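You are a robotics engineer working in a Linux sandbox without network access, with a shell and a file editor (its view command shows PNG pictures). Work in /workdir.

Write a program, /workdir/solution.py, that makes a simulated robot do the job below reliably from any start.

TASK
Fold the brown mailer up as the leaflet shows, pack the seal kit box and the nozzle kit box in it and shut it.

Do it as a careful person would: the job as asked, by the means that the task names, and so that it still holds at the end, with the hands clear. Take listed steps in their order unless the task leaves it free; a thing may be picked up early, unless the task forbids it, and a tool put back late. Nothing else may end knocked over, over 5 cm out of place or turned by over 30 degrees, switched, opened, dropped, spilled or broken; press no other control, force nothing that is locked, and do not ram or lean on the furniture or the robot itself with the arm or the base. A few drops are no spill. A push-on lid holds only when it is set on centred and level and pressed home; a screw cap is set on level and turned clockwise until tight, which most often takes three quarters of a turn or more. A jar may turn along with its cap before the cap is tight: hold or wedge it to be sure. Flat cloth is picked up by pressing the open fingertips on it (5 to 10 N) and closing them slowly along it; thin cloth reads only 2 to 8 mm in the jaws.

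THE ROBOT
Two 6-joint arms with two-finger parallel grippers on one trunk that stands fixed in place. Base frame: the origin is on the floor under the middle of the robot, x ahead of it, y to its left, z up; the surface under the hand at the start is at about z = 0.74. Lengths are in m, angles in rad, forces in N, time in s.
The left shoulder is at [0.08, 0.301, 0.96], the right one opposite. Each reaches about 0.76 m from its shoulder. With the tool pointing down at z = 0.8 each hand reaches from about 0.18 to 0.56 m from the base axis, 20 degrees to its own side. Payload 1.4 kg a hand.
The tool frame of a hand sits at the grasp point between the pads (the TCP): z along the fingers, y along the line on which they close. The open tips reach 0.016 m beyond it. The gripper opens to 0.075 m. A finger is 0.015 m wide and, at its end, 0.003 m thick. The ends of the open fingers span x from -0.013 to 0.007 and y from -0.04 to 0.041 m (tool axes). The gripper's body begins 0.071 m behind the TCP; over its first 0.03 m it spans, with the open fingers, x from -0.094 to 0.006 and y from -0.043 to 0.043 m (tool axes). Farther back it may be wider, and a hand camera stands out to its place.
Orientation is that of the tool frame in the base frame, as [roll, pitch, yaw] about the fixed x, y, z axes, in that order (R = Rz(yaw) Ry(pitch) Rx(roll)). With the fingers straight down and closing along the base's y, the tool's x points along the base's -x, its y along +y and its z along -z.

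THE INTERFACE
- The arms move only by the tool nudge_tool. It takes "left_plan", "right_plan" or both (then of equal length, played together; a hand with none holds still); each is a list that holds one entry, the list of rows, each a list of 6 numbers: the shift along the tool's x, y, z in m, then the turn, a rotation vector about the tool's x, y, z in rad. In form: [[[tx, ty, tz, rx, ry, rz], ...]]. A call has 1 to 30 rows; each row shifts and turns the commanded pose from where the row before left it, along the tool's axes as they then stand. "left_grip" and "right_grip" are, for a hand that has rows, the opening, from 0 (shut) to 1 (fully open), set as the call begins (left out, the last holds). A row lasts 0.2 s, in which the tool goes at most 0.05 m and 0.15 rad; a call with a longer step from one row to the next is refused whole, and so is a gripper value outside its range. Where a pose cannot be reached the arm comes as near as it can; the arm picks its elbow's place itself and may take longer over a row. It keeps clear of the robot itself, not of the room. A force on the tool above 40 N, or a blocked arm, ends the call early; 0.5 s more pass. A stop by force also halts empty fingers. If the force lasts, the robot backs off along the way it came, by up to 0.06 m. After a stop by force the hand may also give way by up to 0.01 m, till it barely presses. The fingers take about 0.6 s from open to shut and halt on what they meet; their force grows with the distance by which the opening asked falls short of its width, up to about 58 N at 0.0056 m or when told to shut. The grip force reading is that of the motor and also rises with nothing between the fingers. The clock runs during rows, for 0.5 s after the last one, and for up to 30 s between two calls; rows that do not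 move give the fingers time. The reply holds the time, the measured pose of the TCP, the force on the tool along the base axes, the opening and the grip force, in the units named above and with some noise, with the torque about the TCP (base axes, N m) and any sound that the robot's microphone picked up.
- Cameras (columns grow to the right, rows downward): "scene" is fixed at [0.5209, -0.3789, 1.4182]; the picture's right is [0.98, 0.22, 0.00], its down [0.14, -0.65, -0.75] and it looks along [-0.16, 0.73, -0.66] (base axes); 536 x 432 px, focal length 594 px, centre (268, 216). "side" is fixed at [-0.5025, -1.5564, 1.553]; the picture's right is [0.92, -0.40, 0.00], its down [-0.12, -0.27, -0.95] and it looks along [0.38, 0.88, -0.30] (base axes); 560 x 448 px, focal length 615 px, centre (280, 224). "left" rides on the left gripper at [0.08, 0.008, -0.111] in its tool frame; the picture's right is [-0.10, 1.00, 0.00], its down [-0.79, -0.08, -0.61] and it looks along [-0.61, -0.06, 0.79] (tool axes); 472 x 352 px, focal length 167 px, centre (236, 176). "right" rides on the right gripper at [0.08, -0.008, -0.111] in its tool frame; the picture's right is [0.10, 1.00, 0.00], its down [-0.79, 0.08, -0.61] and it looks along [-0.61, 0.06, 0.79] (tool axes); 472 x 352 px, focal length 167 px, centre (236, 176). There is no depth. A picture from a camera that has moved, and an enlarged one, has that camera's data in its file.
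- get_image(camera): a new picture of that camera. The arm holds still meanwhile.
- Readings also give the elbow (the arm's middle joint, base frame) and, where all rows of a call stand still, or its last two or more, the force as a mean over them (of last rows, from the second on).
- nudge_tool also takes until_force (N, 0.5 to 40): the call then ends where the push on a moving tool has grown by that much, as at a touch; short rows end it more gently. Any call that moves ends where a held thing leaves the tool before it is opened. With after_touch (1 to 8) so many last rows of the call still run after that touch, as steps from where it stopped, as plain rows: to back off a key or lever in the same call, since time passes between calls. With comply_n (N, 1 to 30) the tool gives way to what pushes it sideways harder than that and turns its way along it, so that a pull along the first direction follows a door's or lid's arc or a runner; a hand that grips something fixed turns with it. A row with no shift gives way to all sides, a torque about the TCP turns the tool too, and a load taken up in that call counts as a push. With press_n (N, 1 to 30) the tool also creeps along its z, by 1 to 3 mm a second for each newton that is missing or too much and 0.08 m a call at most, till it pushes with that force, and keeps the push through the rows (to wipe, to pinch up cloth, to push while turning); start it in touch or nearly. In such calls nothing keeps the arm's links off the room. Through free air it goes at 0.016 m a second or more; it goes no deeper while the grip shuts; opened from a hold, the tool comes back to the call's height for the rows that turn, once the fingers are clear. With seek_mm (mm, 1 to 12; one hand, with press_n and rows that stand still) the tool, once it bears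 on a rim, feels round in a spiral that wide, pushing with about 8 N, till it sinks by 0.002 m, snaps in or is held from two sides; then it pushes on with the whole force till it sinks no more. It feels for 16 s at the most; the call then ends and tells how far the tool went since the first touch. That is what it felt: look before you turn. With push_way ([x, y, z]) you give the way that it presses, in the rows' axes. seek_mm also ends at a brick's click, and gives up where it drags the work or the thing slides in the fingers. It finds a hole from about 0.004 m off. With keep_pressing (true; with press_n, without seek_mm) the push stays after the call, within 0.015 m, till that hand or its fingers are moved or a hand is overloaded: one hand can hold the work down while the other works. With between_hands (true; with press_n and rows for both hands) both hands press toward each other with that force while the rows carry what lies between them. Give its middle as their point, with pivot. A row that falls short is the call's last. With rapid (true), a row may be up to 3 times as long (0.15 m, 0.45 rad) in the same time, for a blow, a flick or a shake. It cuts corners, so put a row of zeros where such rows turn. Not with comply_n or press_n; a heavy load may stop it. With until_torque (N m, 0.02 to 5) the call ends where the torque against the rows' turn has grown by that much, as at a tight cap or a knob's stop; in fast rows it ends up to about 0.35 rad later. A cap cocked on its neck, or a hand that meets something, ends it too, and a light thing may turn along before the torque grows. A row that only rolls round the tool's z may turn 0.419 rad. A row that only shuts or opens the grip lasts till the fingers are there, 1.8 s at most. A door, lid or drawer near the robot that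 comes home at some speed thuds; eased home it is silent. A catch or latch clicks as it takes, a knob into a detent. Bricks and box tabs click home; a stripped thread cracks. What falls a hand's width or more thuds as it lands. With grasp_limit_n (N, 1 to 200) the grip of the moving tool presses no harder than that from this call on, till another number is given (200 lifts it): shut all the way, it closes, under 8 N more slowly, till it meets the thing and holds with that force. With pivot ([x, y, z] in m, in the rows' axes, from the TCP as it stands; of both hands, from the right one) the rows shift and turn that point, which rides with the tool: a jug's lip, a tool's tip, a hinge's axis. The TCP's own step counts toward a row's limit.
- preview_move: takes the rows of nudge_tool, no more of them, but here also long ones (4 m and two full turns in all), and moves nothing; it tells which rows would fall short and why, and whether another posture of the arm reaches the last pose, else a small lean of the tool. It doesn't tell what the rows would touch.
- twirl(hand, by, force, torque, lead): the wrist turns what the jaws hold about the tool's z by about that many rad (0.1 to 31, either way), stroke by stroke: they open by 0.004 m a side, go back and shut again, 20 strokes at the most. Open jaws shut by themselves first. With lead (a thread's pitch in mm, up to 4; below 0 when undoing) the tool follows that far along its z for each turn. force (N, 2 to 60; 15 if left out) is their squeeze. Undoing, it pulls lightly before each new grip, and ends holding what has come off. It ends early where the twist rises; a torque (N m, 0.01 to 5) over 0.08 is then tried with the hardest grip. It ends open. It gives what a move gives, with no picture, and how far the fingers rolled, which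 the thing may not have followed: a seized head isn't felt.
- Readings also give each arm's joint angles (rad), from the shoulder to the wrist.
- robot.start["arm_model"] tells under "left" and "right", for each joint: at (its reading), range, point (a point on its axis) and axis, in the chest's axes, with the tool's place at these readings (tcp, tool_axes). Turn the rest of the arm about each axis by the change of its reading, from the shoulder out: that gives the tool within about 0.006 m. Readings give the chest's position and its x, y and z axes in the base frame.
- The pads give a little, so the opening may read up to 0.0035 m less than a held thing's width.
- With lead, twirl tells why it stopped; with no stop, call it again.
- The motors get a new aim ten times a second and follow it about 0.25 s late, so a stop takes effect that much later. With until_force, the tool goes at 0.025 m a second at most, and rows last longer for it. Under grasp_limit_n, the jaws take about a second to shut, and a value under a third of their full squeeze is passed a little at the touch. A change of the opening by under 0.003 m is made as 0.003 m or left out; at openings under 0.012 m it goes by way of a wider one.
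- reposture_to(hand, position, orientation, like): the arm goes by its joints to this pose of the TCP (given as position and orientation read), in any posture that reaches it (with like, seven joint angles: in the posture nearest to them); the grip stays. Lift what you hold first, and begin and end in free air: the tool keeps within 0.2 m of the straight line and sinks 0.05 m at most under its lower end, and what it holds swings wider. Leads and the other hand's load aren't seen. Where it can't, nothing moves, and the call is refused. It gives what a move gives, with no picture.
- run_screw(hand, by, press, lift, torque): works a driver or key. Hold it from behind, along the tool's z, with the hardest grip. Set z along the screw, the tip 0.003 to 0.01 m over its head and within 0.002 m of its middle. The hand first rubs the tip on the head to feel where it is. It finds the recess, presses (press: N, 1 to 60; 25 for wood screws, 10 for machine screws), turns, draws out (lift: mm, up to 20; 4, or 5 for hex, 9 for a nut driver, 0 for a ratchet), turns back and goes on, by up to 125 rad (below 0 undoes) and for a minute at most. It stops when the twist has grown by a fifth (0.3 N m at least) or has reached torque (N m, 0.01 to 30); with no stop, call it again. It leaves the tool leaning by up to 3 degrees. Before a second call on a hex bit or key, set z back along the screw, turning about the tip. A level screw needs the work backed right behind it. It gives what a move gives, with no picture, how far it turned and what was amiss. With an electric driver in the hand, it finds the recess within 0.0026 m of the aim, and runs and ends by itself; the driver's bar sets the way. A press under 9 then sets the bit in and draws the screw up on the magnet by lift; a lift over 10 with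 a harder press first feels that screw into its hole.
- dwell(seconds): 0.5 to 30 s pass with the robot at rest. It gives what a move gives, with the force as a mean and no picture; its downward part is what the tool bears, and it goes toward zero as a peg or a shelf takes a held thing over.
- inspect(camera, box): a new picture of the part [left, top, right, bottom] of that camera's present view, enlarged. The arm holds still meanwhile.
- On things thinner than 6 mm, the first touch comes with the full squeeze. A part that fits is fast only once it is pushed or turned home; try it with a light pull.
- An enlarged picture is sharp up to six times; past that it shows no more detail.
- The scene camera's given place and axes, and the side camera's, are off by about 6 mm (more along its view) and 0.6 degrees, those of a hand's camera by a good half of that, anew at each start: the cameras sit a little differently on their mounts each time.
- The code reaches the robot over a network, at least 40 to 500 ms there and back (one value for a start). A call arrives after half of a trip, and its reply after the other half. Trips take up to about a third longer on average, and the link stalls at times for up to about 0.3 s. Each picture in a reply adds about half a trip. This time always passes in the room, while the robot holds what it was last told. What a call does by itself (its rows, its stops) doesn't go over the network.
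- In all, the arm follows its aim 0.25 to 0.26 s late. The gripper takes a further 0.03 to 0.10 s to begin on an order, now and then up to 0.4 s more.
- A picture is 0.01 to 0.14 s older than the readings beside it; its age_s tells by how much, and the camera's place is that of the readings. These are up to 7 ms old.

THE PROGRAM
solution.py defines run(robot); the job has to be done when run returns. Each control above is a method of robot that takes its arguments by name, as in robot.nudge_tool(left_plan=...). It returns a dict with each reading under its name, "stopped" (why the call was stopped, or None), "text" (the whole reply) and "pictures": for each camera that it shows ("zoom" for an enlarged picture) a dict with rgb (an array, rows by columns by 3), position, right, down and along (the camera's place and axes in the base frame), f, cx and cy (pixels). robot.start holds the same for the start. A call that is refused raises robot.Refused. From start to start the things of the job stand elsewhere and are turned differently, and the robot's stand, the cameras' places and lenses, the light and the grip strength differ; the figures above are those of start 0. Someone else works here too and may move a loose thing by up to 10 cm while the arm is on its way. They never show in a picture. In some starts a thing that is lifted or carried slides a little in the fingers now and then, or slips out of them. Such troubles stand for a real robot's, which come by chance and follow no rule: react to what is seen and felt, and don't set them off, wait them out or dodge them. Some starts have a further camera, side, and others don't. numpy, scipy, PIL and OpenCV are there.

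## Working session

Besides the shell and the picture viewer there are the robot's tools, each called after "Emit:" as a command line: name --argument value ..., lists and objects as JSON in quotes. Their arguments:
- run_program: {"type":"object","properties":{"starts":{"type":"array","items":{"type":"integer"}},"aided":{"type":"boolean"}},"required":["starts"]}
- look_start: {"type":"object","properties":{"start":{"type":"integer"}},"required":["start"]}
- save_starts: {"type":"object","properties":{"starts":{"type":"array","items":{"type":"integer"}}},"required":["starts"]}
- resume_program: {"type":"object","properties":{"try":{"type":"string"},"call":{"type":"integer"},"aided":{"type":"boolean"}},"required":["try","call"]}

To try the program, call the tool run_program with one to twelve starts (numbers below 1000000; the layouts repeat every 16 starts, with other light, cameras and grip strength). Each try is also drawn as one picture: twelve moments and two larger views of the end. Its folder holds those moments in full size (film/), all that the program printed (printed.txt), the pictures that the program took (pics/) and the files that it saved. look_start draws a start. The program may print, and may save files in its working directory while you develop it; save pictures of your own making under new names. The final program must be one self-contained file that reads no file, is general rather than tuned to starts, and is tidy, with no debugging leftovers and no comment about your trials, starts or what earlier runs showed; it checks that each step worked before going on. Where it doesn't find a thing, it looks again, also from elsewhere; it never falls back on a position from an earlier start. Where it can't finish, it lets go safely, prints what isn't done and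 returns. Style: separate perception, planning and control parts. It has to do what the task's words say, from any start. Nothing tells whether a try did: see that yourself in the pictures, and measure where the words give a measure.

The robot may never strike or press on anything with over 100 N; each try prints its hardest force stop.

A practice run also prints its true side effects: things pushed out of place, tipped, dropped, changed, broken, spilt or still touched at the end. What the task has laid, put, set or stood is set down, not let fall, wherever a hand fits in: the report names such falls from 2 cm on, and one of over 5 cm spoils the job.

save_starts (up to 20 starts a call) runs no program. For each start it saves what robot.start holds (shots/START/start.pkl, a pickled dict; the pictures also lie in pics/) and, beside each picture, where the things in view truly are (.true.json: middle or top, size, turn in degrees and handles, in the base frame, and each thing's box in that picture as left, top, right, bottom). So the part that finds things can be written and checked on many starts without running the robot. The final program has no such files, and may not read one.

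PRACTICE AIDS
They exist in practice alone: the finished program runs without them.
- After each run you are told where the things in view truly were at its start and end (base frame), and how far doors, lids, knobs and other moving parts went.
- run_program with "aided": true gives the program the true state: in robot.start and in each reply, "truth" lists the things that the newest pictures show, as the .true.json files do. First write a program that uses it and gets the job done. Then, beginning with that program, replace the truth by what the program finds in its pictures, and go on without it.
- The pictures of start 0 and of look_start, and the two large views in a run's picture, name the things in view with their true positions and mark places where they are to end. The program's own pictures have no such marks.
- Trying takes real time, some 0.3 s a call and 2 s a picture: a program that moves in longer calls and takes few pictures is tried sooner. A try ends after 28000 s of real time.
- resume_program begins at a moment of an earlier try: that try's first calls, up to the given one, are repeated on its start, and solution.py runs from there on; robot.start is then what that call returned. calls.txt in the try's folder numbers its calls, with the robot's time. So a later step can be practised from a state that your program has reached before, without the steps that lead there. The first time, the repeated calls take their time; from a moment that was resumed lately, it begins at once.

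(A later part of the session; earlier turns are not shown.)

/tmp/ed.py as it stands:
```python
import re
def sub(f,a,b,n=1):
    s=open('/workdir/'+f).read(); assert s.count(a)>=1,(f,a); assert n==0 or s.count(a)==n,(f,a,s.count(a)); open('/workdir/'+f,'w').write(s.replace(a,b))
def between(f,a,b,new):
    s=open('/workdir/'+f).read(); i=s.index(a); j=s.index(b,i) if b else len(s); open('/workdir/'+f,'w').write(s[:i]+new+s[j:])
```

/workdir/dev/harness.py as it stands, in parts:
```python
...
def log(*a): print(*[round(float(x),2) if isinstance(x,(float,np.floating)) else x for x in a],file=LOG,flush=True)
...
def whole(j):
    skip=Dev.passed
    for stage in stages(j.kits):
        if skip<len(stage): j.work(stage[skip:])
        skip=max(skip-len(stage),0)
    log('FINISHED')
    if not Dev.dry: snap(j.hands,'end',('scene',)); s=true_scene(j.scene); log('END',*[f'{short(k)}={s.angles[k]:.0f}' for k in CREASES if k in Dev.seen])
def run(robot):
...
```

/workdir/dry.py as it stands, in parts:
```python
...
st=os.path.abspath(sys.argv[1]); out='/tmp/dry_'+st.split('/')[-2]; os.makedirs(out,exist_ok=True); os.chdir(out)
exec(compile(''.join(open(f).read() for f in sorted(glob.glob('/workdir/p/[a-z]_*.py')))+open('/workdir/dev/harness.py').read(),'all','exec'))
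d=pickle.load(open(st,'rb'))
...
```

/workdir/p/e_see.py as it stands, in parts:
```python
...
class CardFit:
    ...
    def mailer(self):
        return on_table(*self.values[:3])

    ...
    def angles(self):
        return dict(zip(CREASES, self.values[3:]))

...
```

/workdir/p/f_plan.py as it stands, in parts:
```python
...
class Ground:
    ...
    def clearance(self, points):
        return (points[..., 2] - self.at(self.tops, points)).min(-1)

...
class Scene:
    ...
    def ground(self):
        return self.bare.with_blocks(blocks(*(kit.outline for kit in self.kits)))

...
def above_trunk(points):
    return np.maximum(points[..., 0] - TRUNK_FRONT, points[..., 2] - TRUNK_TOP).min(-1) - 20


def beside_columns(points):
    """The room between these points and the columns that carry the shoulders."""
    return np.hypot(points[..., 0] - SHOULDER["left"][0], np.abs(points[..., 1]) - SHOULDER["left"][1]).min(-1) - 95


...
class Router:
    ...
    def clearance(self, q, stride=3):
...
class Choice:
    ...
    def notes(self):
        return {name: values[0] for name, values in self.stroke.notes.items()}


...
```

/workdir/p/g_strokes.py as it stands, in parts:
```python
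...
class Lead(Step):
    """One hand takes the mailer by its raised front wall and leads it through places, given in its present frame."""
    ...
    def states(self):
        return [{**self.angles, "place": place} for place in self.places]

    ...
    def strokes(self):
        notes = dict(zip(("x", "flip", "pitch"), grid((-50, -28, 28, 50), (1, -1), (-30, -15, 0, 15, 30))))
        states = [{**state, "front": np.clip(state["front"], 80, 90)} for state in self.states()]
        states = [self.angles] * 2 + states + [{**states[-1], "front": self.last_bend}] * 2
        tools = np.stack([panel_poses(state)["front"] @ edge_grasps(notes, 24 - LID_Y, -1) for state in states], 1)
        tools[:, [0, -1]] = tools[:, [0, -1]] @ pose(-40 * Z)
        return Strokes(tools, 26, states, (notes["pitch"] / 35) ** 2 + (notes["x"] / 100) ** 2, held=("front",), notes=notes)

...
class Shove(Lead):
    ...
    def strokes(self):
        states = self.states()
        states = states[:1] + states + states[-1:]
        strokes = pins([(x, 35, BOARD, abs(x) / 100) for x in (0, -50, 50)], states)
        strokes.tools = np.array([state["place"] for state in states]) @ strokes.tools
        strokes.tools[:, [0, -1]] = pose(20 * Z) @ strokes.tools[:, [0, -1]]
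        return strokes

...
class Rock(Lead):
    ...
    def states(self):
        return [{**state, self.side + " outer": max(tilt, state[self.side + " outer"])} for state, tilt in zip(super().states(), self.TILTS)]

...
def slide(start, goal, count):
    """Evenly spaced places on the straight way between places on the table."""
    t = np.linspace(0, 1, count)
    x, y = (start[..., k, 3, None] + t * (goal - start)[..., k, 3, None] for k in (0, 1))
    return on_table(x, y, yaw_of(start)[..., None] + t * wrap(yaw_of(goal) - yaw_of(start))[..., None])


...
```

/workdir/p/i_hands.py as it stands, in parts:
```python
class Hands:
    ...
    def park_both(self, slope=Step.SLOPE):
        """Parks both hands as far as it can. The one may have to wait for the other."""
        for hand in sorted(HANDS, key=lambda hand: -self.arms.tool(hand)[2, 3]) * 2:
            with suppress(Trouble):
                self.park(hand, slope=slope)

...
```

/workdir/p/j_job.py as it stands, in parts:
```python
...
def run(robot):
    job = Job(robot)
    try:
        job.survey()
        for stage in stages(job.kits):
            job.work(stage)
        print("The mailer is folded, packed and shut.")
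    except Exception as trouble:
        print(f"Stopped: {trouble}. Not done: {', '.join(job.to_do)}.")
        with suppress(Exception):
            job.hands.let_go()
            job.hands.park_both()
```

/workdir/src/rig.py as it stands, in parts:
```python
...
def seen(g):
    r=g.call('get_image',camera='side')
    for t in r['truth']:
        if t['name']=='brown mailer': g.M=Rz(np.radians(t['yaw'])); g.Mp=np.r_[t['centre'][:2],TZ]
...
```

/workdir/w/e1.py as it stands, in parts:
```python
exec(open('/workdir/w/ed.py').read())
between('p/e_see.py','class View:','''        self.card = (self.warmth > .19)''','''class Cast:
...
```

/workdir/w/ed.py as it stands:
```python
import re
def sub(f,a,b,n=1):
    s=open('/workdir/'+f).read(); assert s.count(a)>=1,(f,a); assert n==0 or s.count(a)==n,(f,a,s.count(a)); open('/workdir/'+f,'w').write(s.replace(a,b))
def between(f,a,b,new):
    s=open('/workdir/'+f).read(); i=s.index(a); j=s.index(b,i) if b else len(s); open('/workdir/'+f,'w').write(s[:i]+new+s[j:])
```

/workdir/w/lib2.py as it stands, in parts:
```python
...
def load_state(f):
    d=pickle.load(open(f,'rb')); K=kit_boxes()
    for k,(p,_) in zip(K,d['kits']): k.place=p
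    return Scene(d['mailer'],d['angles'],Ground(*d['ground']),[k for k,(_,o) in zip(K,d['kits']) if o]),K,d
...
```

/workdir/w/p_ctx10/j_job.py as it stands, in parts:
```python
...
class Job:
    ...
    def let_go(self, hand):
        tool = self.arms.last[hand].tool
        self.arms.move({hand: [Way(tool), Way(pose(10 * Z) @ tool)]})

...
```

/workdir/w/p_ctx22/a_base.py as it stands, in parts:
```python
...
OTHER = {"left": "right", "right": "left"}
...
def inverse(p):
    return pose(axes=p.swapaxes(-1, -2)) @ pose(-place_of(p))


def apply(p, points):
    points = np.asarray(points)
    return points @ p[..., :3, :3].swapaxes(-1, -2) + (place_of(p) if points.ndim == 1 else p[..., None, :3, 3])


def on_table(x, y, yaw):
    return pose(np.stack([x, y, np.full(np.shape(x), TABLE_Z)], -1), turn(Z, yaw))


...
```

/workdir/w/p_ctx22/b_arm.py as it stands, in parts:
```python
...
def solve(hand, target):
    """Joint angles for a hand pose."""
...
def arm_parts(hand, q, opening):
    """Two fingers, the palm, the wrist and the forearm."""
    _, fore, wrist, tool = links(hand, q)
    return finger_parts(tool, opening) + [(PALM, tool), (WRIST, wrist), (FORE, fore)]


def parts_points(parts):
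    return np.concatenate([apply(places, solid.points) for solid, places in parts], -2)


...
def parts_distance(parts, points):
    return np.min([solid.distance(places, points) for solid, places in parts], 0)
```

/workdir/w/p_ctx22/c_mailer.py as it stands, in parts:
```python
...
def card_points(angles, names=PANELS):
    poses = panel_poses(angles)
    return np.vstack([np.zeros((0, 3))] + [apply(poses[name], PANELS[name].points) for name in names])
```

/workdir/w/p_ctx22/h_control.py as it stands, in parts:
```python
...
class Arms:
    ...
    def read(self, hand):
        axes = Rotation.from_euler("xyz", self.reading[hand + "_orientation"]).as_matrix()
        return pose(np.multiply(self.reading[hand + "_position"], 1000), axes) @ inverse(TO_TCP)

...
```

```bash
cd /workdir; cat > /tmp/e4.py <<'E'
exec(open('/workdir/w/ed.py').read())
sub('p/j_job.py','''            job.hands.let_go()
            job.hands.park_both()
''','''            job.hands.let_go()
    with suppress(Exception):
        job.hands.park_both()
''')
sub('dev/harness.py',"    log('FINISHED')\n","    j.hands.park_both(); log('FINISHED')\n")
E
python3 /tmp/e4.py; ls runs/105_start115 | grep -v "^look\|^s0\|\.st$"; cat runs/105_start115/printed.txt | head; grep -n "MOVE\|STEP moving" -A4 runs/105_start115/log.txt | cut -c1-170 | tail -32; sed -n 794,800p runs/105_start115/calls.txt | cut -c1-200
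```

```text
calls.txt
film
film.png
log.txt
pics
printed.txt
solution.py
raising the front flap: the front flap did not come up
raising the tuck flap: the tuck flap did not come up
packing the nozzle kit box: the mailer has been moved
packing the nozzle kit box: the nozzle kit box has been moved
numpy/_core/fromnumeric.py:3860: RuntimeWarning: Mean of empty slice.
  return _methods._mean(a, axis=axis, dtype=dtype,
numpy/_core/_methods.py:144: RuntimeWarning: invalid value encountered in divide
  ret = ret.dtype.type(ret / rcount)
251-   look61 [747] t=1813 ag=0.92/586 dM=[ 1.8  2.3 -0.1] tuck=1 ERR [ 0.5  0.4 -0.1] rt-4 ri+4
--
261:MOVE [302.6 -78.9 -30. ] [302.6 -78.9 -30. ]
262-STEP packing the nozzle kit box right 1.5
263-    fit_kit nozzle kit box [ 411.9 -270.9    8.5] [72.2  0.  95.7]
264-    fit_kit nozzle kit box [ 411.3 -270.4    9. ] [72.  98.7]
265-   [769] grasped R err[ 1.3 -0.4  2.2] w41.6 
--
273:MOVE [302.6 -79.  -30. ] [ 360. -100.  -70.]
274:STEP moving the mailer right 0.1 x=28.0 flip=-1.0 pitch=0.0
275-   [793] part R err[0.1 2.5 3.8] w2.6 
276-   ! 794 the right forearm leant on something, up to 11 N
277-   [794] part R err[-9.1  1.6  5.7] w2.6 
278-   ! 795 the right forearm leant on something, up to 9 N
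--
282:STEP moving the mailer right 0.1 x=28.0 flip=-1.0 pitch=0.0
283-   ! 810 the right forearm leant on something, up to 5 N
284-   ! 811 the right forearm leant on something, up to 5 N
285-   [811] part R err[-2.4  5.9  8.4] w2.6 
286-   ! 812 the right forearm leant on something, up to 7 N
--
293:STEP moving the mailer right 0.1 x=-28.0 flip=1.0 pitch=0.0
294-   [828] part R err[-2.3  2.6  2.3] w2.6 
295-   [829] part R err[-3.4  3.3  2.4] w2.6 
296-   [830] eased R err[-3.5  3.2  2. ] w3.0 
297-   look70 [839] t=2008 ag=0.88/751 dM=[-4.1  4.3  0.6] front=87 tuck=6 ERR [-0.1  1.  -0.9] ri+4
--
310:MOVE [367.5 -94.1 -70.1] [367.5 -94.1 -70.1]
311-STEP shutting the lid left 1.7 x=-20.0 flip=1.0 pitch=20.0
312-   [905] 1,-6 lag [-0.9 -5. ] lead [0. 0. 0.] L err[0.7 0.9 5.1] w42.6 
313-   [906] 20,6 lag [-1.3 -1.6] lead [-0.4 -2.   0. ] L err[1.9 1.6 3.7] w55.8 
314-   [907] 16,25 lag [-0.7  1.4] lead [-0.9 -2.7  0. ] L err[1.5 1.7 1.3] w55.4 
794 1552.7 s nudge_tool
795 1554.3 s nudge_tool
796 1555.1 s nudge_tool
797 1556.7 s nudge_tool
798 1558.5 s nudge_tool
799 1559.5 s nudge_tool
800 1560.6 s nudge_tool
```

```bash
cd /workdir; grep -l "leant" runs/10[0-5]*/log.txt runs/09*/log.txt 2>/dev/null| tr '\n' ' '; echo; grep -h -B3 "leant" runs/10[0-5]*/log.txt runs/09*/log.txt | grep -v "^--" | cut -c1-130 | grep "leant\|STEP" | sort | uniq -c | sort -rn | head; sed -n 272,292p runs/105_start115/log.txt | cut -c1-150; ls runs/105_start115/*.st | tail -3; grep -n "saved" runs/105_start115/log.txt | tail -4; sed -n '/^def arm_parts/,/^def /p' p/b_arm.py; grep -n "FOREARM\|WRIST\|PALM =" p/b_arm.py | head
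```

```text
runs/104_start100/log.txt runs/104_start101/log.txt runs/104_start109/log.txt runs/104_start111/log.txt runs/105_start115/log.txt runs/093_start71/log.txt runs/093_start89/log.txt 
      2 STEP moving the mailer right 0.1 x=28.0 flip=-1.0 pitch=0.0
      1 STEP moving the mailer right 0.6 x=50.0 flip=1.0 pitch=-15.0
      1 STEP moving the mailer right 0.1 x=-28.0 flip=1.0 pitch=0.0
      1 STEP moving the mailer left 0.2 x=28.0 flip=-1.0 pitch=0.0
      1 STEP folding the right back ear right 1.1 spot=[122.  63.] follow=0.2
      1 STEP folding the left back ear left 1.2 spot=[-122.   70.] follow=0.2
      1    ! 847 the left forearm leant on something, up to 5 N | heard: click
      1    ! 815 the right forearm leant on something, up to 4 N
      1    ! 814 the right forearm leant on something, up to 6 N
      1    ! 813 the right forearm leant on something, up to 6 N
   places 8123 3848 tried 21 rough 0.12 best 3.86 folding the right wing
MOVE [302.6 -79.  -30. ] [ 360. -100.  -70.]
STEP moving the mailer right 0.1 x=28.0 flip=-1.0 pitch=0.0
   [793] part R err[0.1 2.5 3.8] w2.6 
   ! 794 the right forearm leant on something, up to 11 N
   [794] part R err[-9.1  1.6  5.7] w2.6 
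   ! 795 the right forearm leant on something, up to 9 N
   [795] eased R err[-6.8  2.2  4.5] w5.0 
   ! 796 the right forearm leant on something, up to 5 N
   look68 [804] t=1940 ag=0.93/722 dM=[-17.4  -8.9   9.2] tuck=6 ERR [-0.1 -0.1 -0.5] rt-4 ri+4
STEP moving the mailer right 0.1 x=28.0 flip=-1.0 pitch=0.0
   ! 810 the right forearm leant on something, up to 5 N
   ! 811 the right forearm leant on something, up to 5 N
   [811] part R err[-2.4  5.9  8.4] w2.6 
   ! 812 the right forearm leant on something, up to 7 N
   [812] part R err[-5.5  7.8  8.1] w2.6 
   ! 813 the right forearm leant on something, up to 6 N
   [813] eased R err[-5.2  7.9  7.8] w3.6 
   ! 814 the right forearm leant on something, up to 6 N
   ! 815 the right forearm leant on something, up to 4 N
   look69 [821] t=1970 ag=0.94/737 dM=[-15.3   4.7   5.3] tuck=9 ERR [ 0.1 -0.  -0.8] ri+4
runs/105_start115/20.st
runs/105_start115/21.st
runs/105_start115/22.st
225:   saved 19 call 678
271:   saved 20 call 785
304:   saved 21 call 874
308:   saved 22 call 899
def arm_parts(hand, q, opening):
    """Two fingers, the palm, the wrist and the forearm."""
    _, fore, wrist, tool = links(hand, q)
    return finger_parts(tool, opening) + [(PALM, tool), (WRIST, wrist), (FORE, fore)]


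def parts_points(parts):
7:UPPER_ARM, FOREARM, WRIST_DROP = 264.0, vec(245, 0, 60), 74.0
9:TIP_TO_WRIST = vec(-44, 0, -166.3 - TCP_TO_TIP)
24:    wrist = fore @ pose(FOREARM + stretch[1] * X) @ rotation(Y, q[3] - np.pi / 2) @ pose(-WRIST_DROP * Z)
25:    tool = wrist @ rotation(X, -s * (q[4] - np.pi / 2)) @ rotation(Z, -s * q[5]) @ TOOL_DOWN @ pose(-TIP_TO_WRIST)
36:    w = np.moveaxis(apply(target, TIP_TO_WRIST) - SHOULDER[hand], -1, 0)
40:    out, up = np.hypot(w[0], w[1]) - 20 + WRIST_DROP * np.sin(pitch), w[2] + WRIST_DROP * np.cos(pitch)
41:    fore = np.linalg.norm(FOREARM)
44:    q2 = bend + np.arctan2(FOREARM[2], FOREARM[0])
59:    points = np.stack(np.broadcast_arrays(SHOULDER[hand], place_of(upper), place_of(fore), apply(fore, FOREARM), *[place_of(wrist)] * 2), -2)
95:PALM = Solid([block((-94, -43, -117), (6, 43, -87)), rod((-44, 0, -116), (-44, 0, -211), 29), block((-94, -10, -146), (-73, 10, -116)),
```

```bash
cd /workdir; for f in $(grep -l "leant" runs/10[0-5]*/log.txt runs/09*/log.txt); do echo "== $f"; awk '/^STEP|^MOVE/{s=$0} /^MOVE/{m=$0} /leant/{ if(s!=p){print m; print s; p=s}; print $0}' $f | cut -c1-110 | head -8; done; sed -n 92,104p p/b_arm.py
cat > /tmp/l3.py <<'E'
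exec(open('/workdir/w/lib2.py').read())
np.set_printoptions(precision=0,suppress=True,linewidth=200)
sc,kits,d=load_state('runs/105_start115/20.st')
for n,t in d['dev']['things'].items(): print(n,np.array(t['centre'])*1000,np.array(t['size'])*1000,t['yaw'])
E
python3 /tmp/l3.py
```

```text
== runs/104_start100/log.txt
MOVE [401.8 216.3 -92.5] [ 380.  200. -100.]
STEP rolling in the left side wall left 4.8 y=-12.0 flip=-1.0 pitch=-25.0 steep=0.0
   ! 847 the left forearm leant on something, up to 5 N | heard: click
== runs/104_start101/log.txt
MOVE [ 450.1 -174.  -100.2] [ 520. -280.  -90.]
STEP moving the mailer right 0.6 x=50.0 flip=1.0 pitch=-15.0
   ! 555 the right forearm leant on something, up to 5 N
   ! 556 the right forearm leant on something, up to 6 N
== runs/104_start109/log.txt
MOVE [424.9  -0.7 -96.3] [ 420.   60. -140.]
STEP moving the mailer left 0.2 x=28.0 flip=-1.0 pitch=0.0
   ! 658 the left forearm leant on something, up to 10 N
   ! 659 the left forearm leant on something, up to 9 N
   ! 660 the left forearm leant on something, up to 5 N
== runs/104_start111/log.txt
MOVE [ 340.5  -84.  -131.8] [ 400. -140. -100.]
STEP folding the left back ear left 1.2 spot=[-122.   70.] follow=0.2
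   ! 299 the right forearm leant on something, up to 9 N
== runs/105_start115/log.txt
MOVE [302.6 -79.  -30. ] [ 360. -100.  -70.]
STEP moving the mailer right 0.1 x=28.0 flip=-1.0 pitch=0.0
   ! 794 the right forearm leant on something, up to 11 N
   ! 795 the right forearm leant on something, up to 9 N
   ! 796 the right forearm leant on something, up to 5 N
   ! 810 the right forearm leant on something, up to 5 N
   ! 811 the right forearm leant on something, up to 5 N
   ! 812 the right forearm leant on something, up to 7 N
== runs/093_start71/log.txt
MOVE [ 464.8 -137.2 -176.8] [ 420. -180. -100.]
STEP folding the right back ear right 1.1 spot=[122.  63.] follow=0.2
   ! 304 the right forearm leant on something, up to 5 N
== runs/093_start89/log.txt
MOVE [347. -93. -59.] [ 360. -160.  -50.]
STEP moving the mailer right 0.1 x=-28.0 flip=1.0 pitch=0.0
   ! 655 the right forearm leant on something, up to 9 N
   ! 656 the right forearm leant on something, up to 7 N


FINGER = Solid(finger_pieces(), 20, 1, 48)
PALM = Solid([block((-94, -43, -117), (6, 43, -87)), rod((-44, 0, -116), (-44, 0, -211), 29), block((-94, -10, -146), (-73, 10, -116)),
              block((72, -21, -150), (102, 21, -120)), block((-15, -12, -146), (80, 12, -130))], 25, 2.5, 60)
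WRIST = Solid([rod((8, 0, 0), (70, 0, 0), 29), block((20, -30, 0), (50, 30, 74)), rod((0, -35, 74), (0, 35, 74), 32)], 25, 4, 76)
FORE = Solid([rod((0, -40, 0), (0, 40, 0), 40), rod((30, 0, 58), (245, 0, 60), 30)], 25, 4, 76)
TRUNK_FRONT, TRUNK_TOP = 152.0, 853.0


def finger_parts(tool, opening):
    """Solids with their places."""
    shift = pose(np.multiply.outer(opening / 2, Y))
seal kit box [306. -74. 753.] [85. 48. 20.] 151.0
nozzle kit box [311. -80. 773.] [95. 42. 20.] 151.0
inlet valve[ 0.1 -0.4] [ 146. -405.  753.] [20. 20. 26.] -135.0
inlet valve[ 0.2 -0.5] [ 189. -448.  753.] [20. 20. 26.] -110.0
leaflet[ 0.3 -0.7] [ 305. -698.  873.] [420. 193. 265.] -135.0
port cap[-0.1 -0.5] [ -70. -525.  751.] [30. 30. 22.] -135.0
outlet valve[-0.1 -0.6] [ -59. -610.  753.] [20. 20. 26.] -135.0
leaflet[ 0.7 -0.3] [ 682. -343.  873.] [420. 193. 265.] -134.0
```

```bash
cd /workdir; cat > /tmp/l3.py <<'E'
exec(open('/workdir/w/lib2.py').read())
np.set_printoptions(precision=0,suppress=True,linewidth=200)
import glob
for run,st,a,b,hand,x,flip,pitch in (('105_start115','20',(302.6,-79,-30),(360,-100,-70),'right',28,-1,0),('104_start109','20',(424.9,-.7,-96.3),(420,60,-140),'left',28,-1,0),('093_start89','20',(347,-93,-59),(360,-160,-50),'right',-28,1,0),('104_start101','16',(450,-174,-100),(520,-280,-90),'right',50,1,-15)):
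    sc,kits,d=load_state(f'runs/{run}/{st}.st'); sc.mailer=on_table(*a)
    way=slide(sc.mailer,on_table(*b),15)
    L=Lead(inverse(sc.mailer)@way,angles=sc.angles); S=L.strokes(); S=S[(S.notes['x']==x)&(S.notes['flip']==flip)&(S.notes['pitch']==pitch)]
    print(run,{k:round(v) for k,v in sc.angles.items() if k in('lid','tuck','left wing','right wing')})
    for k in range(2,17,3):
        q=solve(hand,sc.mailer@S.tools[0,k]); parts=arm_parts(hand,q,3.); card=apply(sc.mailer,card_points(S.states[k]))
        o=OTHER[hand]; ot=d['lookouts'][o,36][1]
        print('  ',k,np.degrees(q),'card',[round(float(parts_distance([p],card))) for p in parts[2:]],'trunk',round(float(above_trunk(parts_points(parts)))),'cols',round(float(beside_columns(parts_points(parts[:4])))),'ground',round(float(min(sc.ground.clearance(parts_points(parts)),999))),'palm-fore',round(float(parts_distance(parts[4:],parts_points(parts[2:3])))))
E
python3 /tmp/l3.py
```

```text
105_start115 {'lid': 3, 'tuck': -1, 'left wing': 0, 'right wing': 1}
   2 [ 27.  23. 122.  35.  90.  57.] card [52, 25, 76] trunk 30 cols 147 ground 999 palm-fore 22
   5 [ 25.  22. 123.  35.  90.  64.] card [52, 15, 76] trunk 40 cols 154 ground 999 palm-fore 22
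   8 [ 24.  22. 124.  34.  90.  71.] card [52, 15, 76] trunk 52 cols 155 ground 999 palm-fore 22
   11 [ 23.  21. 125.  34.  90.  79.] card [52, 19, 76] trunk 66 cols 158 ground 999 palm-fore 22
   14 [ 23.  21. 125.  34.  90.  87.] card [52, 23, 76] trunk 82 cols 162 ground 999 palm-fore 22
104_start109 {'lid': 3, 'tuck': 8, 'left wing': 0, 'right wing': 0}
   2 [ 50.  55.  66.  59.  90. -46.] card [46, 31, 68] trunk 146 cols 224 ground 999 palm-fore 21
   5 [ 49.  49.  77.  54.  90. -56.] card [46, 21, 75] trunk 128 cols 231 ground 999 palm-fore 20
   8 [ 48.  44.  87.  49.  90. -67.] card [46, 11, 76] trunk 114 cols 245 ground 999 palm-fore 18
   11 [ 46.  39.  95.  46.  90. -78.] card [46, 11, 76] trunk 103 cols 258 ground 999 palm-fore 20
   14 [ 44.  35. 103.  43.  90. -90.] card [46, 15, 76] trunk 96 cols 243 ground 999 palm-fore 22
093_start89 {'lid': 5, 'tuck': 6, 'left wing': 1, 'right wing': 0}
   2 [ 50.  24. 121.  36.  90. -71.] card [42, 7, 76] trunk 31 cols 168 ground 393 palm-fore 22
   5 [ 47.  22. 124.  34.  90. -76.] card [42, 7, 76] trunk 32 cols 160 ground 397 palm-fore 22
   8 [ 45.  20. 127.  33.  90. -80.] card [42, 7, 76] trunk 33 cols 152 ground 397 palm-fore 22
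   11 [ 42.  18. 129.  33.  90. -85.] card [42, 11, 76] trunk 35 cols 145 ground 400 palm-fore 24
   14 [ 39.  16. 132.  32.  90. -90.] card [42, 11, 76] trunk 36 cols 137 ground 402 palm-fore 24
104_start101 {'lid': 7, 'tuck': 0, 'left wing': 0, 'right wing': 0}
   2 [ 14.  26. 117.  32.  76. -65.] card [42, 7, 76] trunk 170 cols 193 ground 999 palm-fore 24
   5 [  9.  28. 113.  35.  76. -72.] card [42, 7, 76] trunk 187 cols 206 ground 999 palm-fore 20
   8 [  5.  31. 108.  38.  75. -79.] card [42, 11, 76] trunk 193 cols 222 ground 999 palm-fore 18
   11 [  1.  34. 103.  42.  75. -85.] card [42, 15, 76] trunk 201 cols 241 ground 165 palm-fore 18
   14 [ -3.  37.  97.  46.  75. -91.] card [42, 15, 76] trunk 213 cols 259 ground 125 palm-fore 16
```

```bash
cd /workdir; cat dryall.sh; timeout 500 ./dryall.sh runs/105_start114/03.st runs/105_start115/12.st 2>&1 | tail -30 | cut -c1-200
```

```text
#!/bin/bash
# dryall.sh STATES...: dry runs, two at a time; results in /tmp/dry_*/log.txt
export OMP_NUM_THREADS=1 OPENBLAS_NUM_THREADS=1
printf '%s\n' "$@" | xargs -P2 -I{} sh -c './dry.py {} >/dev/null 2>&1'
```

```bash
cd /workdir; ls -dt /tmp/dry_* | head -2; for d in $(ls -dt /tmp/dry_* | head -2); do grep "STEP\|TROUBLE\|ABORT\|FINISH\|Error\|took" $d/log.txt | cut -c1-110 | tail -32; done; cat dry.py | head -60
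```

```text
/tmp/dry_105_start114
/tmp/dry_105_start115
STEP moving the mailer right 0.1 x=28.0 flip=-1.0 pitch=0.0
STEP creasing the front wall right 0.7 spot=[ 60. -97.] follow=0.0
TROUBLE the fingertips have slipped off the card
STEP creasing the front wall left 1.0 spot=[ 60. -97.] follow=0.0
TROUBLE the fingertips have slipped off the card
STEP creasing the front wall right 2.3 spot=[ 60. -97.] follow=0.0
TROUBLE the fingertips have slipped off the card
STEP creasing the front wall right 1.8 spot=[ 60. -97.] follow=0.0
TROUBLE the fingertips have slipped off the card
STEP creasing the front wall right 2.6 spot=[ 60. -97.] follow=0.0
TROUBLE the fingertips have slipped off the card
STEP creasing the front wall right 3.2 spot=[ 60. -97.] follow=0.0
TROUBLE the fingertips have slipped off the card
STEP creasing the front wall right 2.9 spot=[ 60. -97.] follow=0.0
TROUBLE the fingertips have slipped off the card
STEP creasing the front wall right 3.7 spot=[ 60. -97.] follow=0.0
TROUBLE the fingertips have slipped off the card
STEP creasing the front wall right 3.7 spot=[ 60. -97.] follow=0.0
TROUBLE the fingertips have slipped off the card
STEP creasing the front wall right 4.0 spot=[ 60. -97.] follow=0.0
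TROUBLE the fingertips have slipped off the card
ABORT creasing the front wall did not work
calls 484 took 170.26
STEP rolling in the left side wall left 5.5 y=-12.0 flip=-1.0 pitch=-25.0 steep=0.0
TROUBLE the rolled wall is not between the fingers
STEP rolling in the left side wall left 7.4 y=-12.0 flip=-1.0 pitch=-25.0 steep=1.0
TROUBLE the rolled wall is not between the fingers
STEP moving the mailer right 0.5 x=-50.0 flip=1.0 pitch=-15.0
STEP rolling in the left side wall left 4.2 y=-12.0 flip=-1.0 pitch=-25.0 steep=0.0
TROUBLE the rolled wall is not between the fingers
STEP rolling in the left side wall left 6.6 y=-12.0 flip=-1.0 pitch=-25.0 steep=0.0
TROUBLE the rolled wall is not between the fingers
STEP rolling in the left side wall left 9.0 y=-12.0 flip=-1.0 pitch=-25.0 steep=0.0
TROUBLE the rolled wall is not between the fingers
STEP moving the mailer right 0.1 x=-28.0 flip=1.0 pitch=0.0
STEP rolling in the left side wall left 4.6 y=-12.0 flip=-1.0 pitch=-25.0 steep=0.0
TROUBLE the rolled wall is not between the fingers
STEP rolling in the left side wall left 6.8 y=-12.0 flip=-1.0 pitch=-25.0 steep=1.0
TROUBLE the rolled wall is not between the fingers
STEP rolling in the left side wall left 8.3 y=-12.0 flip=-1.0 pitch=-25.0 steep=0.0
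TROUBLE the rolled wall is not between the fingers
STEP moving the mailer left 0.4 x=28.0 flip=-1.0 pitch=-15.0
STEP rolling in the left side wall left 4.0 y=-12.0 flip=-1.0 pitch=-25.0 steep=0.0
TROUBLE the rolled wall is not between the fingers
STEP rolling in the left side wall left 6.3 y=-12.0 flip=-1.0 pitch=-25.0 steep=1.0
TROUBLE the rolled wall is not between the fingers
ABORT rolling in the left side wall did not work
calls 815 took 89.56
#!/usr/bin/env python3
"""dry.py STATE [stop]: kinematic dry run of the whole job from a saved state; the card does what is planned"""
import sys,pickle,os,glob
st=os.path.abspath(sys.argv[1]); out='/tmp/dry_'+st.split('/')[-2]; os.makedirs(out,exist_ok=True); os.chdir(out)
exec(compile(''.join(open(f).read() for f in sorted(glob.glob('/workdir/p/[a-z]_*.py')))+open('/workdir/dev/harness.py').read(),'all','exec'))
d=pickle.load(open(st,'rb'))
class Fake:
    class Refused(Exception): pass
    def __init__(s):
        s.c={h:d['aim'][h]@pose(-16*Z) for h in HANDS}; s.w={h:w/1000 for h,w in d['w'].items()}; s.start=s.rep()
    def rep(s):
        r={'stopped':None,'text':'time'}
        for h in HANDS: r.update({h+'_position':place_of(s.c[h])/1000,h+'_orientation':Rotation.from_matrix(s.c[h][:3,:3]).as_euler('xyz'),h+'_gripper_width':s.w[h]})
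        return r
    def nudge_tool(s,**k):
        for h in HANDS:
            if h+'_grip' in k:
                s.w[h]=k[h+'_grip']*.075
                if k[h+'_grip']==0: s.w[h]=.045 if k.get('grasp_limit_n')==20 else .002 if k.get('grasp_limit_n')==40 or 'back wall' in Dev.step else 0
                if k.get("grasp_limit_n")==9 and s.w[h]>.04: s.w[h]=.06
            for row in k.get(h+'_plan',[[]])[0]: s.c[h]=s.c[h]@pose(np.array(row[:3])*1000,from_rotvec(row[3:]))
        return s.rep()
    def __getattr__(s,n): return lambda **k: s.rep()
give=lambda *a:np.zeros(6)
def pinch(self,hand,what,force=40): self.arms.grip(hand,3)
Hands.pinch=pinch
Job.check=lambda *a:None
def watch(self,hand,g): self.scene.angles.update(g[0]); return .9
Hands.watch=watch
Job.find_mailer=lambda self,*a:self.hands.park_both()
Job.spot=lambda *a:True
kit_gone=lambda *a:False
Eyes.view=lambda *a:None
Dev.dry=True
j=restore(Fake(),d); Dev.stop=int(sys.argv[2]) if len(sys.argv)>2 else 99
try: whole(j)
except Stop: pass
except Trouble as e: log('ABORT',e)
except Exception: log('ABORT',traceback.format_exc()[-1200:])
log('calls',Dev.n,'took',time.time()-Dev.t0)
print(''.join(l for l in open('log.txt') if 'saved' not in l))
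```

```bash
cd /workdir; python3 - <<'E'
exec(open('/workdir/w/ed.py').read())
sub('dry.py',"give=lambda *a:np.zeros(6)\n","Arms.MOST_FORCE=1e-3\n")
sub('dry.py',"s.w[h]=.045 if k.get('grasp_limit_n')==20 else","s.w[h]=.045 if k.get('grasp_limit_n')==20 else .0088 if k.get('grasp_limit_n')==25 else")
E
timeout 560 ./dryall.sh runs/105_start114/03.st runs/105_start115/12.st; for d in $(ls -dt /tmp/dry_* | head -2); do grep "STEP\|TROUBLE\|ABORT\|FINISH\|Error\|took" $d/log.txt | cut -c1-110 | tail -42; done
```

```text
STEP moving the mailer right 0.1 x=28.0 flip=-1.0 pitch=0.0
STEP creasing the front wall right 0.7 spot=[ 60. -97.] follow=0.0
STEP creasing the back wall left 0.9 spot=[60. 97.] follow=0.0
STEP moving the mailer left 0.1 x=-28.0 flip=-1.0 pitch=0.0
STEP folding the left back ear left 2.6 spot=[-122.   70.] follow=0.2
STEP folding the right back ear right 1.9 spot=[122.  63.] follow=0.2
STEP folding the right front ear right 0.7 spot=[122. -63.] follow=0.0
STEP folding the left front ear left 1.1 spot=[-122.  -70.] follow=0.0
STEP raising the left side wall left 0.3 x=28.0 flip=-1.0 pitch=15.0
STEP raising the right side wall left 0.6 x=-28.0 flip=-1.0 pitch=-15.0
STEP standing the back wall upright left 0.3 x=119.0 flip=1.0 pitch=-45.0
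STEP rolling in the left side wall left 3.8 y=-12.0 flip=-1.0 pitch=-25.0 steep=0.0
STEP locking the left side wall left 0.2 at=[5.1 2.3 0. ]
STEP rolling in the right side wall right 9.5 y=-12.0 flip=1.0 pitch=-25.0 steep=0.0
STEP locking the right side wall left 0.2 at=[-2.6 -2.3  0. ]
STEP moving the mailer left 0.1 x=-28.0 flip=-1.0 pitch=0.0
STEP packing the seal kit box left 2.0
STEP packing the nozzle kit box left 1.6
STEP folding the left wing left 0.5 spot=[-119.  156.] follow=0.0
STEP folding the right wing right 1.1 spot=[119. 156.] follow=0.0
STEP shutting the lid left 0.2 x=0.0 flip=1.0 pitch=0.0
FINISHED
calls 823 took 166.72
STEP rolling in the left side wall left 5.5 y=-12.0 flip=-1.0 pitch=-25.0 steep=0.0
STEP locking the left side wall left 0.2 at=[-5.1 -2.3  0. ]
STEP rolling in the right side wall right 5.7 y=-3.0 flip=1.0 pitch=-30.0 steep=0.0
STEP locking the right side wall left 0.2 at=[ 5.1 -2.3  0. ]
STEP drawing the seal kit box nearer left 5.0 at=[ 6.  -2.3  0. ] out=[-0.1 -1.   0. ] kit=[675.9  34.4 740. ]
STEP moving the mailer right 0.1 x=-28.0 flip=1.0 pitch=0.0
STEP packing the seal kit box left 2.1
STEP drawing the nozzle kit box nearer right 0.7 at=[-4.2 -2.3  0. ] out=[0. 0. 0.] kit=[ 223.9 -329.8  740. ]
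STEP moving the mailer right 0.1 x=28.0 flip=-1.0 pitch=0.0
STEP packing the nozzle kit box right 1.3
STEP moving the mailer right 0.1 x=-28.0 flip=-1.0 pitch=0.0
STEP folding the left wing right 0.4 spot=[-119.  156.] follow=0.0
STEP folding the right wing left 0.9 spot=[119. 156.] follow=0.2
STEP moving the mailer right 0.2 x=-50.0 flip=-1.0 pitch=0.0
STEP shutting the lid right 0.3 x=0.0 flip=1.0 pitch=10.0
FINISHED
calls 822 took 108.47
```

```bash
cd /workdir; python3 - <<'E'
import glob,re
rows=[]
for f in sorted(glob.glob('runs/10[45]_*/log.txt')+glob.glob('runs/09[13]_*/log.txt')):
    parts=open(f).read().split('STEP '); seen=set()
    for p in parts:
        m=re.match(r'rolling in the (\w+) side wall (\w+) (\S+) y=(\S+) flip=(\S+) pitch=(\S+) steep=(\S+)',p)
        if not m: continue
        first=m[1] not in seen; seen.add(m[1])
        if not first: continue
        n=sum(1 for q in parts if q.startswith('rolling in the '+m[1]))
        rows.append((float(m[3]),f.split('/')[1],m[1],m[2],m[4],m[5],m[6],m[7],n,p.count('again'),'click' in p.replace('clicks','')))
rows.sort()
import collections
print(len(rows),collections.Counter(int(r[0]) for r in rows))
for r in rows:
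    if r[8]>1 or r[0]>6.5 or r[9]>1: print(r)
E
```

```text
82 Counter({5: 27, 6: 22, 4: 20, 3: 5, 7: 5, 8: 2, 2: 1})
(4.8, '105_start98', 'left', 'left', '-12.0', '-1.0', '-25.0', '0.0', 10, 3, False)
(6.6, '091_start72', 'right', 'right', '-6.0', '1.0', '-30.0', '0.0', 1, 1, True)
(6.6, '093_start86', 'left', 'left', '-6.0', '-1.0', '-30.0', '0.0', 3, 1, False)
(6.6, '093_start89', 'left', 'left', '-6.0', '-1.0', '-30.0', '0.0', 1, 1, True)
(6.6, '105_start127', 'right', 'right', '-3.0', '1.0', '-35.0', '0.0', 1, 0, True)
(6.8, '091_start64', 'right', 'right', '-12.0', '1.0', '-25.0', '1.0', 1, 1, True)
(6.8, '091_start66', 'left', 'left', '-6.0', '-1.0', '-30.0', '1.0', 1, 1, True)
(6.9, '091_start66', 'right', 'right', '-3.0', '1.0', '-30.0', '1.0', 1, 1, True)
(7.0, '091_start70', 'right', 'right', '-6.0', '1.0', '-30.0', '1.0', 1, 1, True)
(7.0, '091_start73', 'left', 'left', '-12.0', '-1.0', '-25.0', '1.0', 1, 1, True)
(7.3, '104_start102', 'left', 'left', '-6.0', '-1.0', '-30.0', '1.0', 1, 1, True)
(7.8, '104_start96', 'right', 'right', '-6.0', '1.0', '-30.0', '1.0', 1, 1, True)
(7.9, '093_start82', 'left', 'left', '-6.0', '-1.0', '-30.0', '1.0', 1, 1, True)
(8.5, '105_start112', 'right', 'right', '-6.0', '1.0', '-30.0', '1.0', 5, 3, False)
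(8.7, '104_start100', 'right', 'right', '9.0', '1.0', '-40.0', '1.0', 11, 3, False)
```

```bash
cd /workdir; sed -n '/^def has_handle/,$p' p/g_strokes.py; grep -n "places\|MOVE\|STEP rolling" runs/105_start112/log.txt runs/104_start100/log.txt | cut -c1-170 | head -32
```

```text
def has_handle(scene):
    return scene.angles["front"] > 45


def open_places(scene):
    """The places to which the mailer may be moved as it is."""
    x, y = grid(*[range(-200, 201, 20)] * 2)
    return PLACES if has_handle(scene) else pose(np.c_[x, y, 0 * x]) @ scene.mailer


def crowding(places, states, ground, arriving=True):
    """How tight these places are for the card in these shapes: 0 with room to spare, over 1 where it does not fit."""
    points = np.vstack([card_points(state) for state in states])
    points = points[np.unique(np.floor(points / 16), axis=0, return_index=True)[1]]
    low, high = points[points[:, 2] < 45], points[points[:, 2] >= 45]
    low = low[np.unique(np.floor(low[:, :2] / 16), axis=0, return_index=True)[1]]
    pressed, lacks = low[(np.abs(low[:, 0]) < TOP_X) & (low[:, 1] > -HALF_DEPTH) & (low[:, 2] < 2)], []
    for some in np.array_split(places, len(places) // 1000 + 1):
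        lying, raised = apply(some, low), apply(some, np.vstack([high, 45 * Z]))
        lacks.append(np.max([arriving * (45 - ground.at(ground.room, lying).min(1)) / 30,
                             arriving * (-5 - ground.at(ground.support, lying).min(1)) / 60,
                             (25 - ground.at(ground.support, apply(some, pressed)).min(1)) / (25 if arriving else 45),
                             (15 - ground.clearance(raised)) / 15, (20 - above_trunk(raised)) / 20], 0))
    return np.maximum(np.concatenate(lacks), 0)


def awkwardness(places, scene):
    """How hard it is to take the mailer by its front wall at each of these places, from 0 to 3."""
    if not has_handle(scene):
        return np.zeros(len(places))
    return np.clip(3 * Lead(np.eye(4)[None], angles=scene.angles).rate(places, scene) - .6, 0, 3)


def slide(start, goal, count):
    """Evenly spaced places on the straight way between places on the table."""
    t = np.linspace(0, 1, count)
    x, y = (start[..., k, 3, None] + t * (goal - start)[..., k, 3, None] for k in (0, 1))
    return on_table(x, y, yaw_of(start)[..., None] + t * wrap(yaw_of(goal) - yaw_of(start))[..., None])


def find_slide(scene, goal):
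    """Places along a way on which the mailer can be slid to a goal, straight or with one bend; None if there is none."""
    start, shape, bends = scene.mailer, [scene.angles], open_places(scene)
    bends = bends[np.argsort(carry_length(start, bends) + carry_length(bends, goal))[:3000]]
    bends = np.concatenate([slide(start, goal, 3)[1:2], bends[crowding(bends, shape, scene.ground) < 1][::6]])
    ways = np.concatenate([slide(start, bends, 8), slide(bends, goal, 8)[:, 1:]], 1)
    tightest = crowding(ways.reshape(-1, 4, 4), shape, scene.ground).reshape(len(ways), -1)
    worst, least = tightest.max(1), tightest[0, [0, -1]].max()
    cost = (carry_length(start, bends) + carry_length(bends, goal)) / 150 + 3 * np.maximum(worst, max(least, .4)) ** 2
    cost[1:] += .3
    best = [number for number in np.argsort(cost) if worst[number] <= max(1.15, least + .2)][:120]
    if not best:
        return None
    awkward = awkwardness(ways[best, 2:-1].reshape(-1, 4, 4), scene).reshape(len(best), -1)
    number = (cost[best] + awkward.sum(1)).argmin()
    return ways[best[number]] if awkward[number, 2:].max() < 1.5 else None


def in_turn(steps, angles):
    """The steps, each planned for the shape that those before it leave."""
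    planned = []
    for step in steps:
        planned.append(replace(step, angles=angles))
        angles = {**angles, **planned[-1].outcome()}
    return planned


def find_place(steps, scene, stay=True, tightest=1.0):
    """The best place within the mailer's reach at which all of these planned steps can be made, if there is one.

    The mailer never arrives exactly, so a place is the better the more ways it leaves for each step.
    """
    places = open_places(scene)
    places = np.concatenate([scene.mailer[None], places[carry_length(scene.mailer, places) > 25]])
    states = [state for step in steps for state in step.options[0].states[1::2]]
    tight = np.r_[crowding(places[:1], states, scene.ground, has_handle(scene)), crowding(places[1:], states, scene.ground)]
    places, tight = (values[np.r_[True, tight[1:] < tightest]] for values in (places, tight))
    base = 2 * tight ** 2 + 1.5 + carry_length(scene.mailer, places) / 200 + awkwardness(places, scene)
    base[0] = min(2 * tight[0] ** 2, 5 if has_handle(scene) else 2) if stay and tight[0] < 1.5 else np.inf
    rough = base.copy()
    for step in sorted(steps, key=lambda step: len(step.options[0])):
        alive = np.flatnonzero(np.isfinite(rough))
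        rough[alive] += step.rate(places[alive], scene) if len(alive) else 0
    best, least, bar, order, shunned = None, np.inf, np.inf, list(steps), np.zeros(len(places))
    for count in range(60):
        number = (rough + shunned).argmin()
        if rough[number] + shunned[number] >= bar or count > 20 and best is not None:
            break
        cost, there = base[number], replace(scene, mailer=places[number])
        for step in list(order):
            choice = step.choose(there)
            cost += choice.cost + 6 / choice.among if choice else np.inf
            if cost >= least:
                order.sort(key=lambda other: other is not step)
                break
        if cost < least and (number == 0 or find_slide(scene, places[number]) is not None):
            best, least, bar = places[number], cost, (cost + rough[number]) / 2
        shunned += np.exp(-(carry_length(places[number], places) / 45) ** 2)
        shunned[number] = np.inf
    log('   places', len(tight), np.isfinite(rough).sum(), 'tried', count, 'rough', rough.min(), 'best', least, order[0].name)  #D
    return best


runs/105_start112/log.txt:13:   places 41 41 tried 1 rough 0.14 best 0.25 raising the front flap
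runs/105_start112/log.txt:14:MOVE [400.  284.9 -24.1] [400.  284.9 -24.1]
runs/105_start112/log.txt:30:   places 618 384 tried 1 rough 5.09 best 5.89 raising the tuck flap
runs/105_start112/log.txt:31:MOVE [400.1 286.9 -24.1] [340. 160. -40.]
runs/105_start112/log.txt:53:   places 616 354 tried 1 rough 2.77 best 4.91 raising the tuck flap
runs/105_start112/log.txt:54:MOVE [328.8 155.6 -40.5] [328.8 155.6 -40.5]
runs/105_start112/log.txt:79:   places 2319 1546 tried 3 rough 2.96 best 3.66 creasing the back wall
runs/105_start112/log.txt:80:MOVE [317.2 141.4 -40.4] [360. 140. -60.]
runs/105_start112/log.txt:100:   places 1730 136 tried 21 rough 17.32 best 32.36 rolling in the right side wall
runs/105_start112/log.txt:101:MOVE [359.5 143.7 -59.9] [400. 180. -80.]
runs/105_start112/log.txt:115:   places 1604 96 tried 16 rough 14.77 best 22.75 rolling in the right side wall
runs/105_start112/log.txt:116:MOVE [398.8 178.4 -79.9] [400. 200. -90.]
runs/105_start112/log.txt:164:STEP rolling in the left side wall left 5.5 y=-6.0 flip=-1.0 pitch=-30.0 steep=0.0
runs/105_start112/log.txt:185:STEP rolling in the right side wall right 8.5 y=-6.0 flip=1.0 pitch=-30.0 steep=1.0
runs/105_start112/log.txt:225:STEP rolling in the right side wall right 7.2 y=-6.0 flip=1.0 pitch=-30.0 steep=0.0
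runs/105_start112/log.txt:259:   places 6421 2070 tried 1 rough 5.82 best 8.43 rolling in the right side wall
runs/105_start112/log.txt:260:MOVE [408.7 193.3 -92.2] [408.7 193.3 -92.2]
runs/105_start112/log.txt:261:STEP rolling in the right side wall right 7.7 y=-6.0 flip=1.0 pitch=-30.0 steep=0.0
runs/105_start112/log.txt:296:STEP rolling in the right side wall right 8.0 y=-6.0 flip=1.0 pitch=-30.0 steep=0.0
runs/105_start112/log.txt:312:   places 6437 2058 tried 1 rough 5.26 best 7.33 rolling in the right side wall
runs/105_start112/log.txt:313:MOVE [371.3 122.7 -87.2] [371.3 122.7 -87.2]
runs/105_start112/log.txt:314:STEP rolling in the right side wall right 6.7 y=-6.0 flip=1.0 pitch=-30.0 steep=0.0
runs/105_start112/log.txt:337:   places 7025 7025 tried 1 rough 0.0 best 0.31 drawing the seal kit box nearer
runs/105_start112/log.txt:338:MOVE [372.4 121.7 -86.8] [372.4 121.7 -86.8]
runs/105_start112/log.txt:364:   places 7017 6968 tried 9 rough 3.41 best 4.04 packing the seal kit box
runs/105_start112/log.txt:365:MOVE [372.4 121.7 -86.8] [380.  80. -60.]
runs/105_start112/log.txt:385:   places 7028 7028 tried 1 rough 0.0 best 1.34 drawing the nozzle kit box nearer
runs/105_start112/log.txt:386:MOVE [382.6  83.9 -60.3] [382.6  83.9 -60.3]
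runs/105_start112/log.txt:399:   places 7173 7132 tried 6 rough 2.78 best 3.22 packing the nozzle kit box
runs/105_start112/log.txt:400:MOVE [382.6  83.9 -60.3] [400. 180. -50.]
runs/105_start112/log.txt:416:   places 7997 4051 tried 12 rough 2.06 best 3.25 folding the right wing
runs/105_start112/log.txt:417:MOVE [399.7 176.  -50.8] [380. 200. -80.]
```

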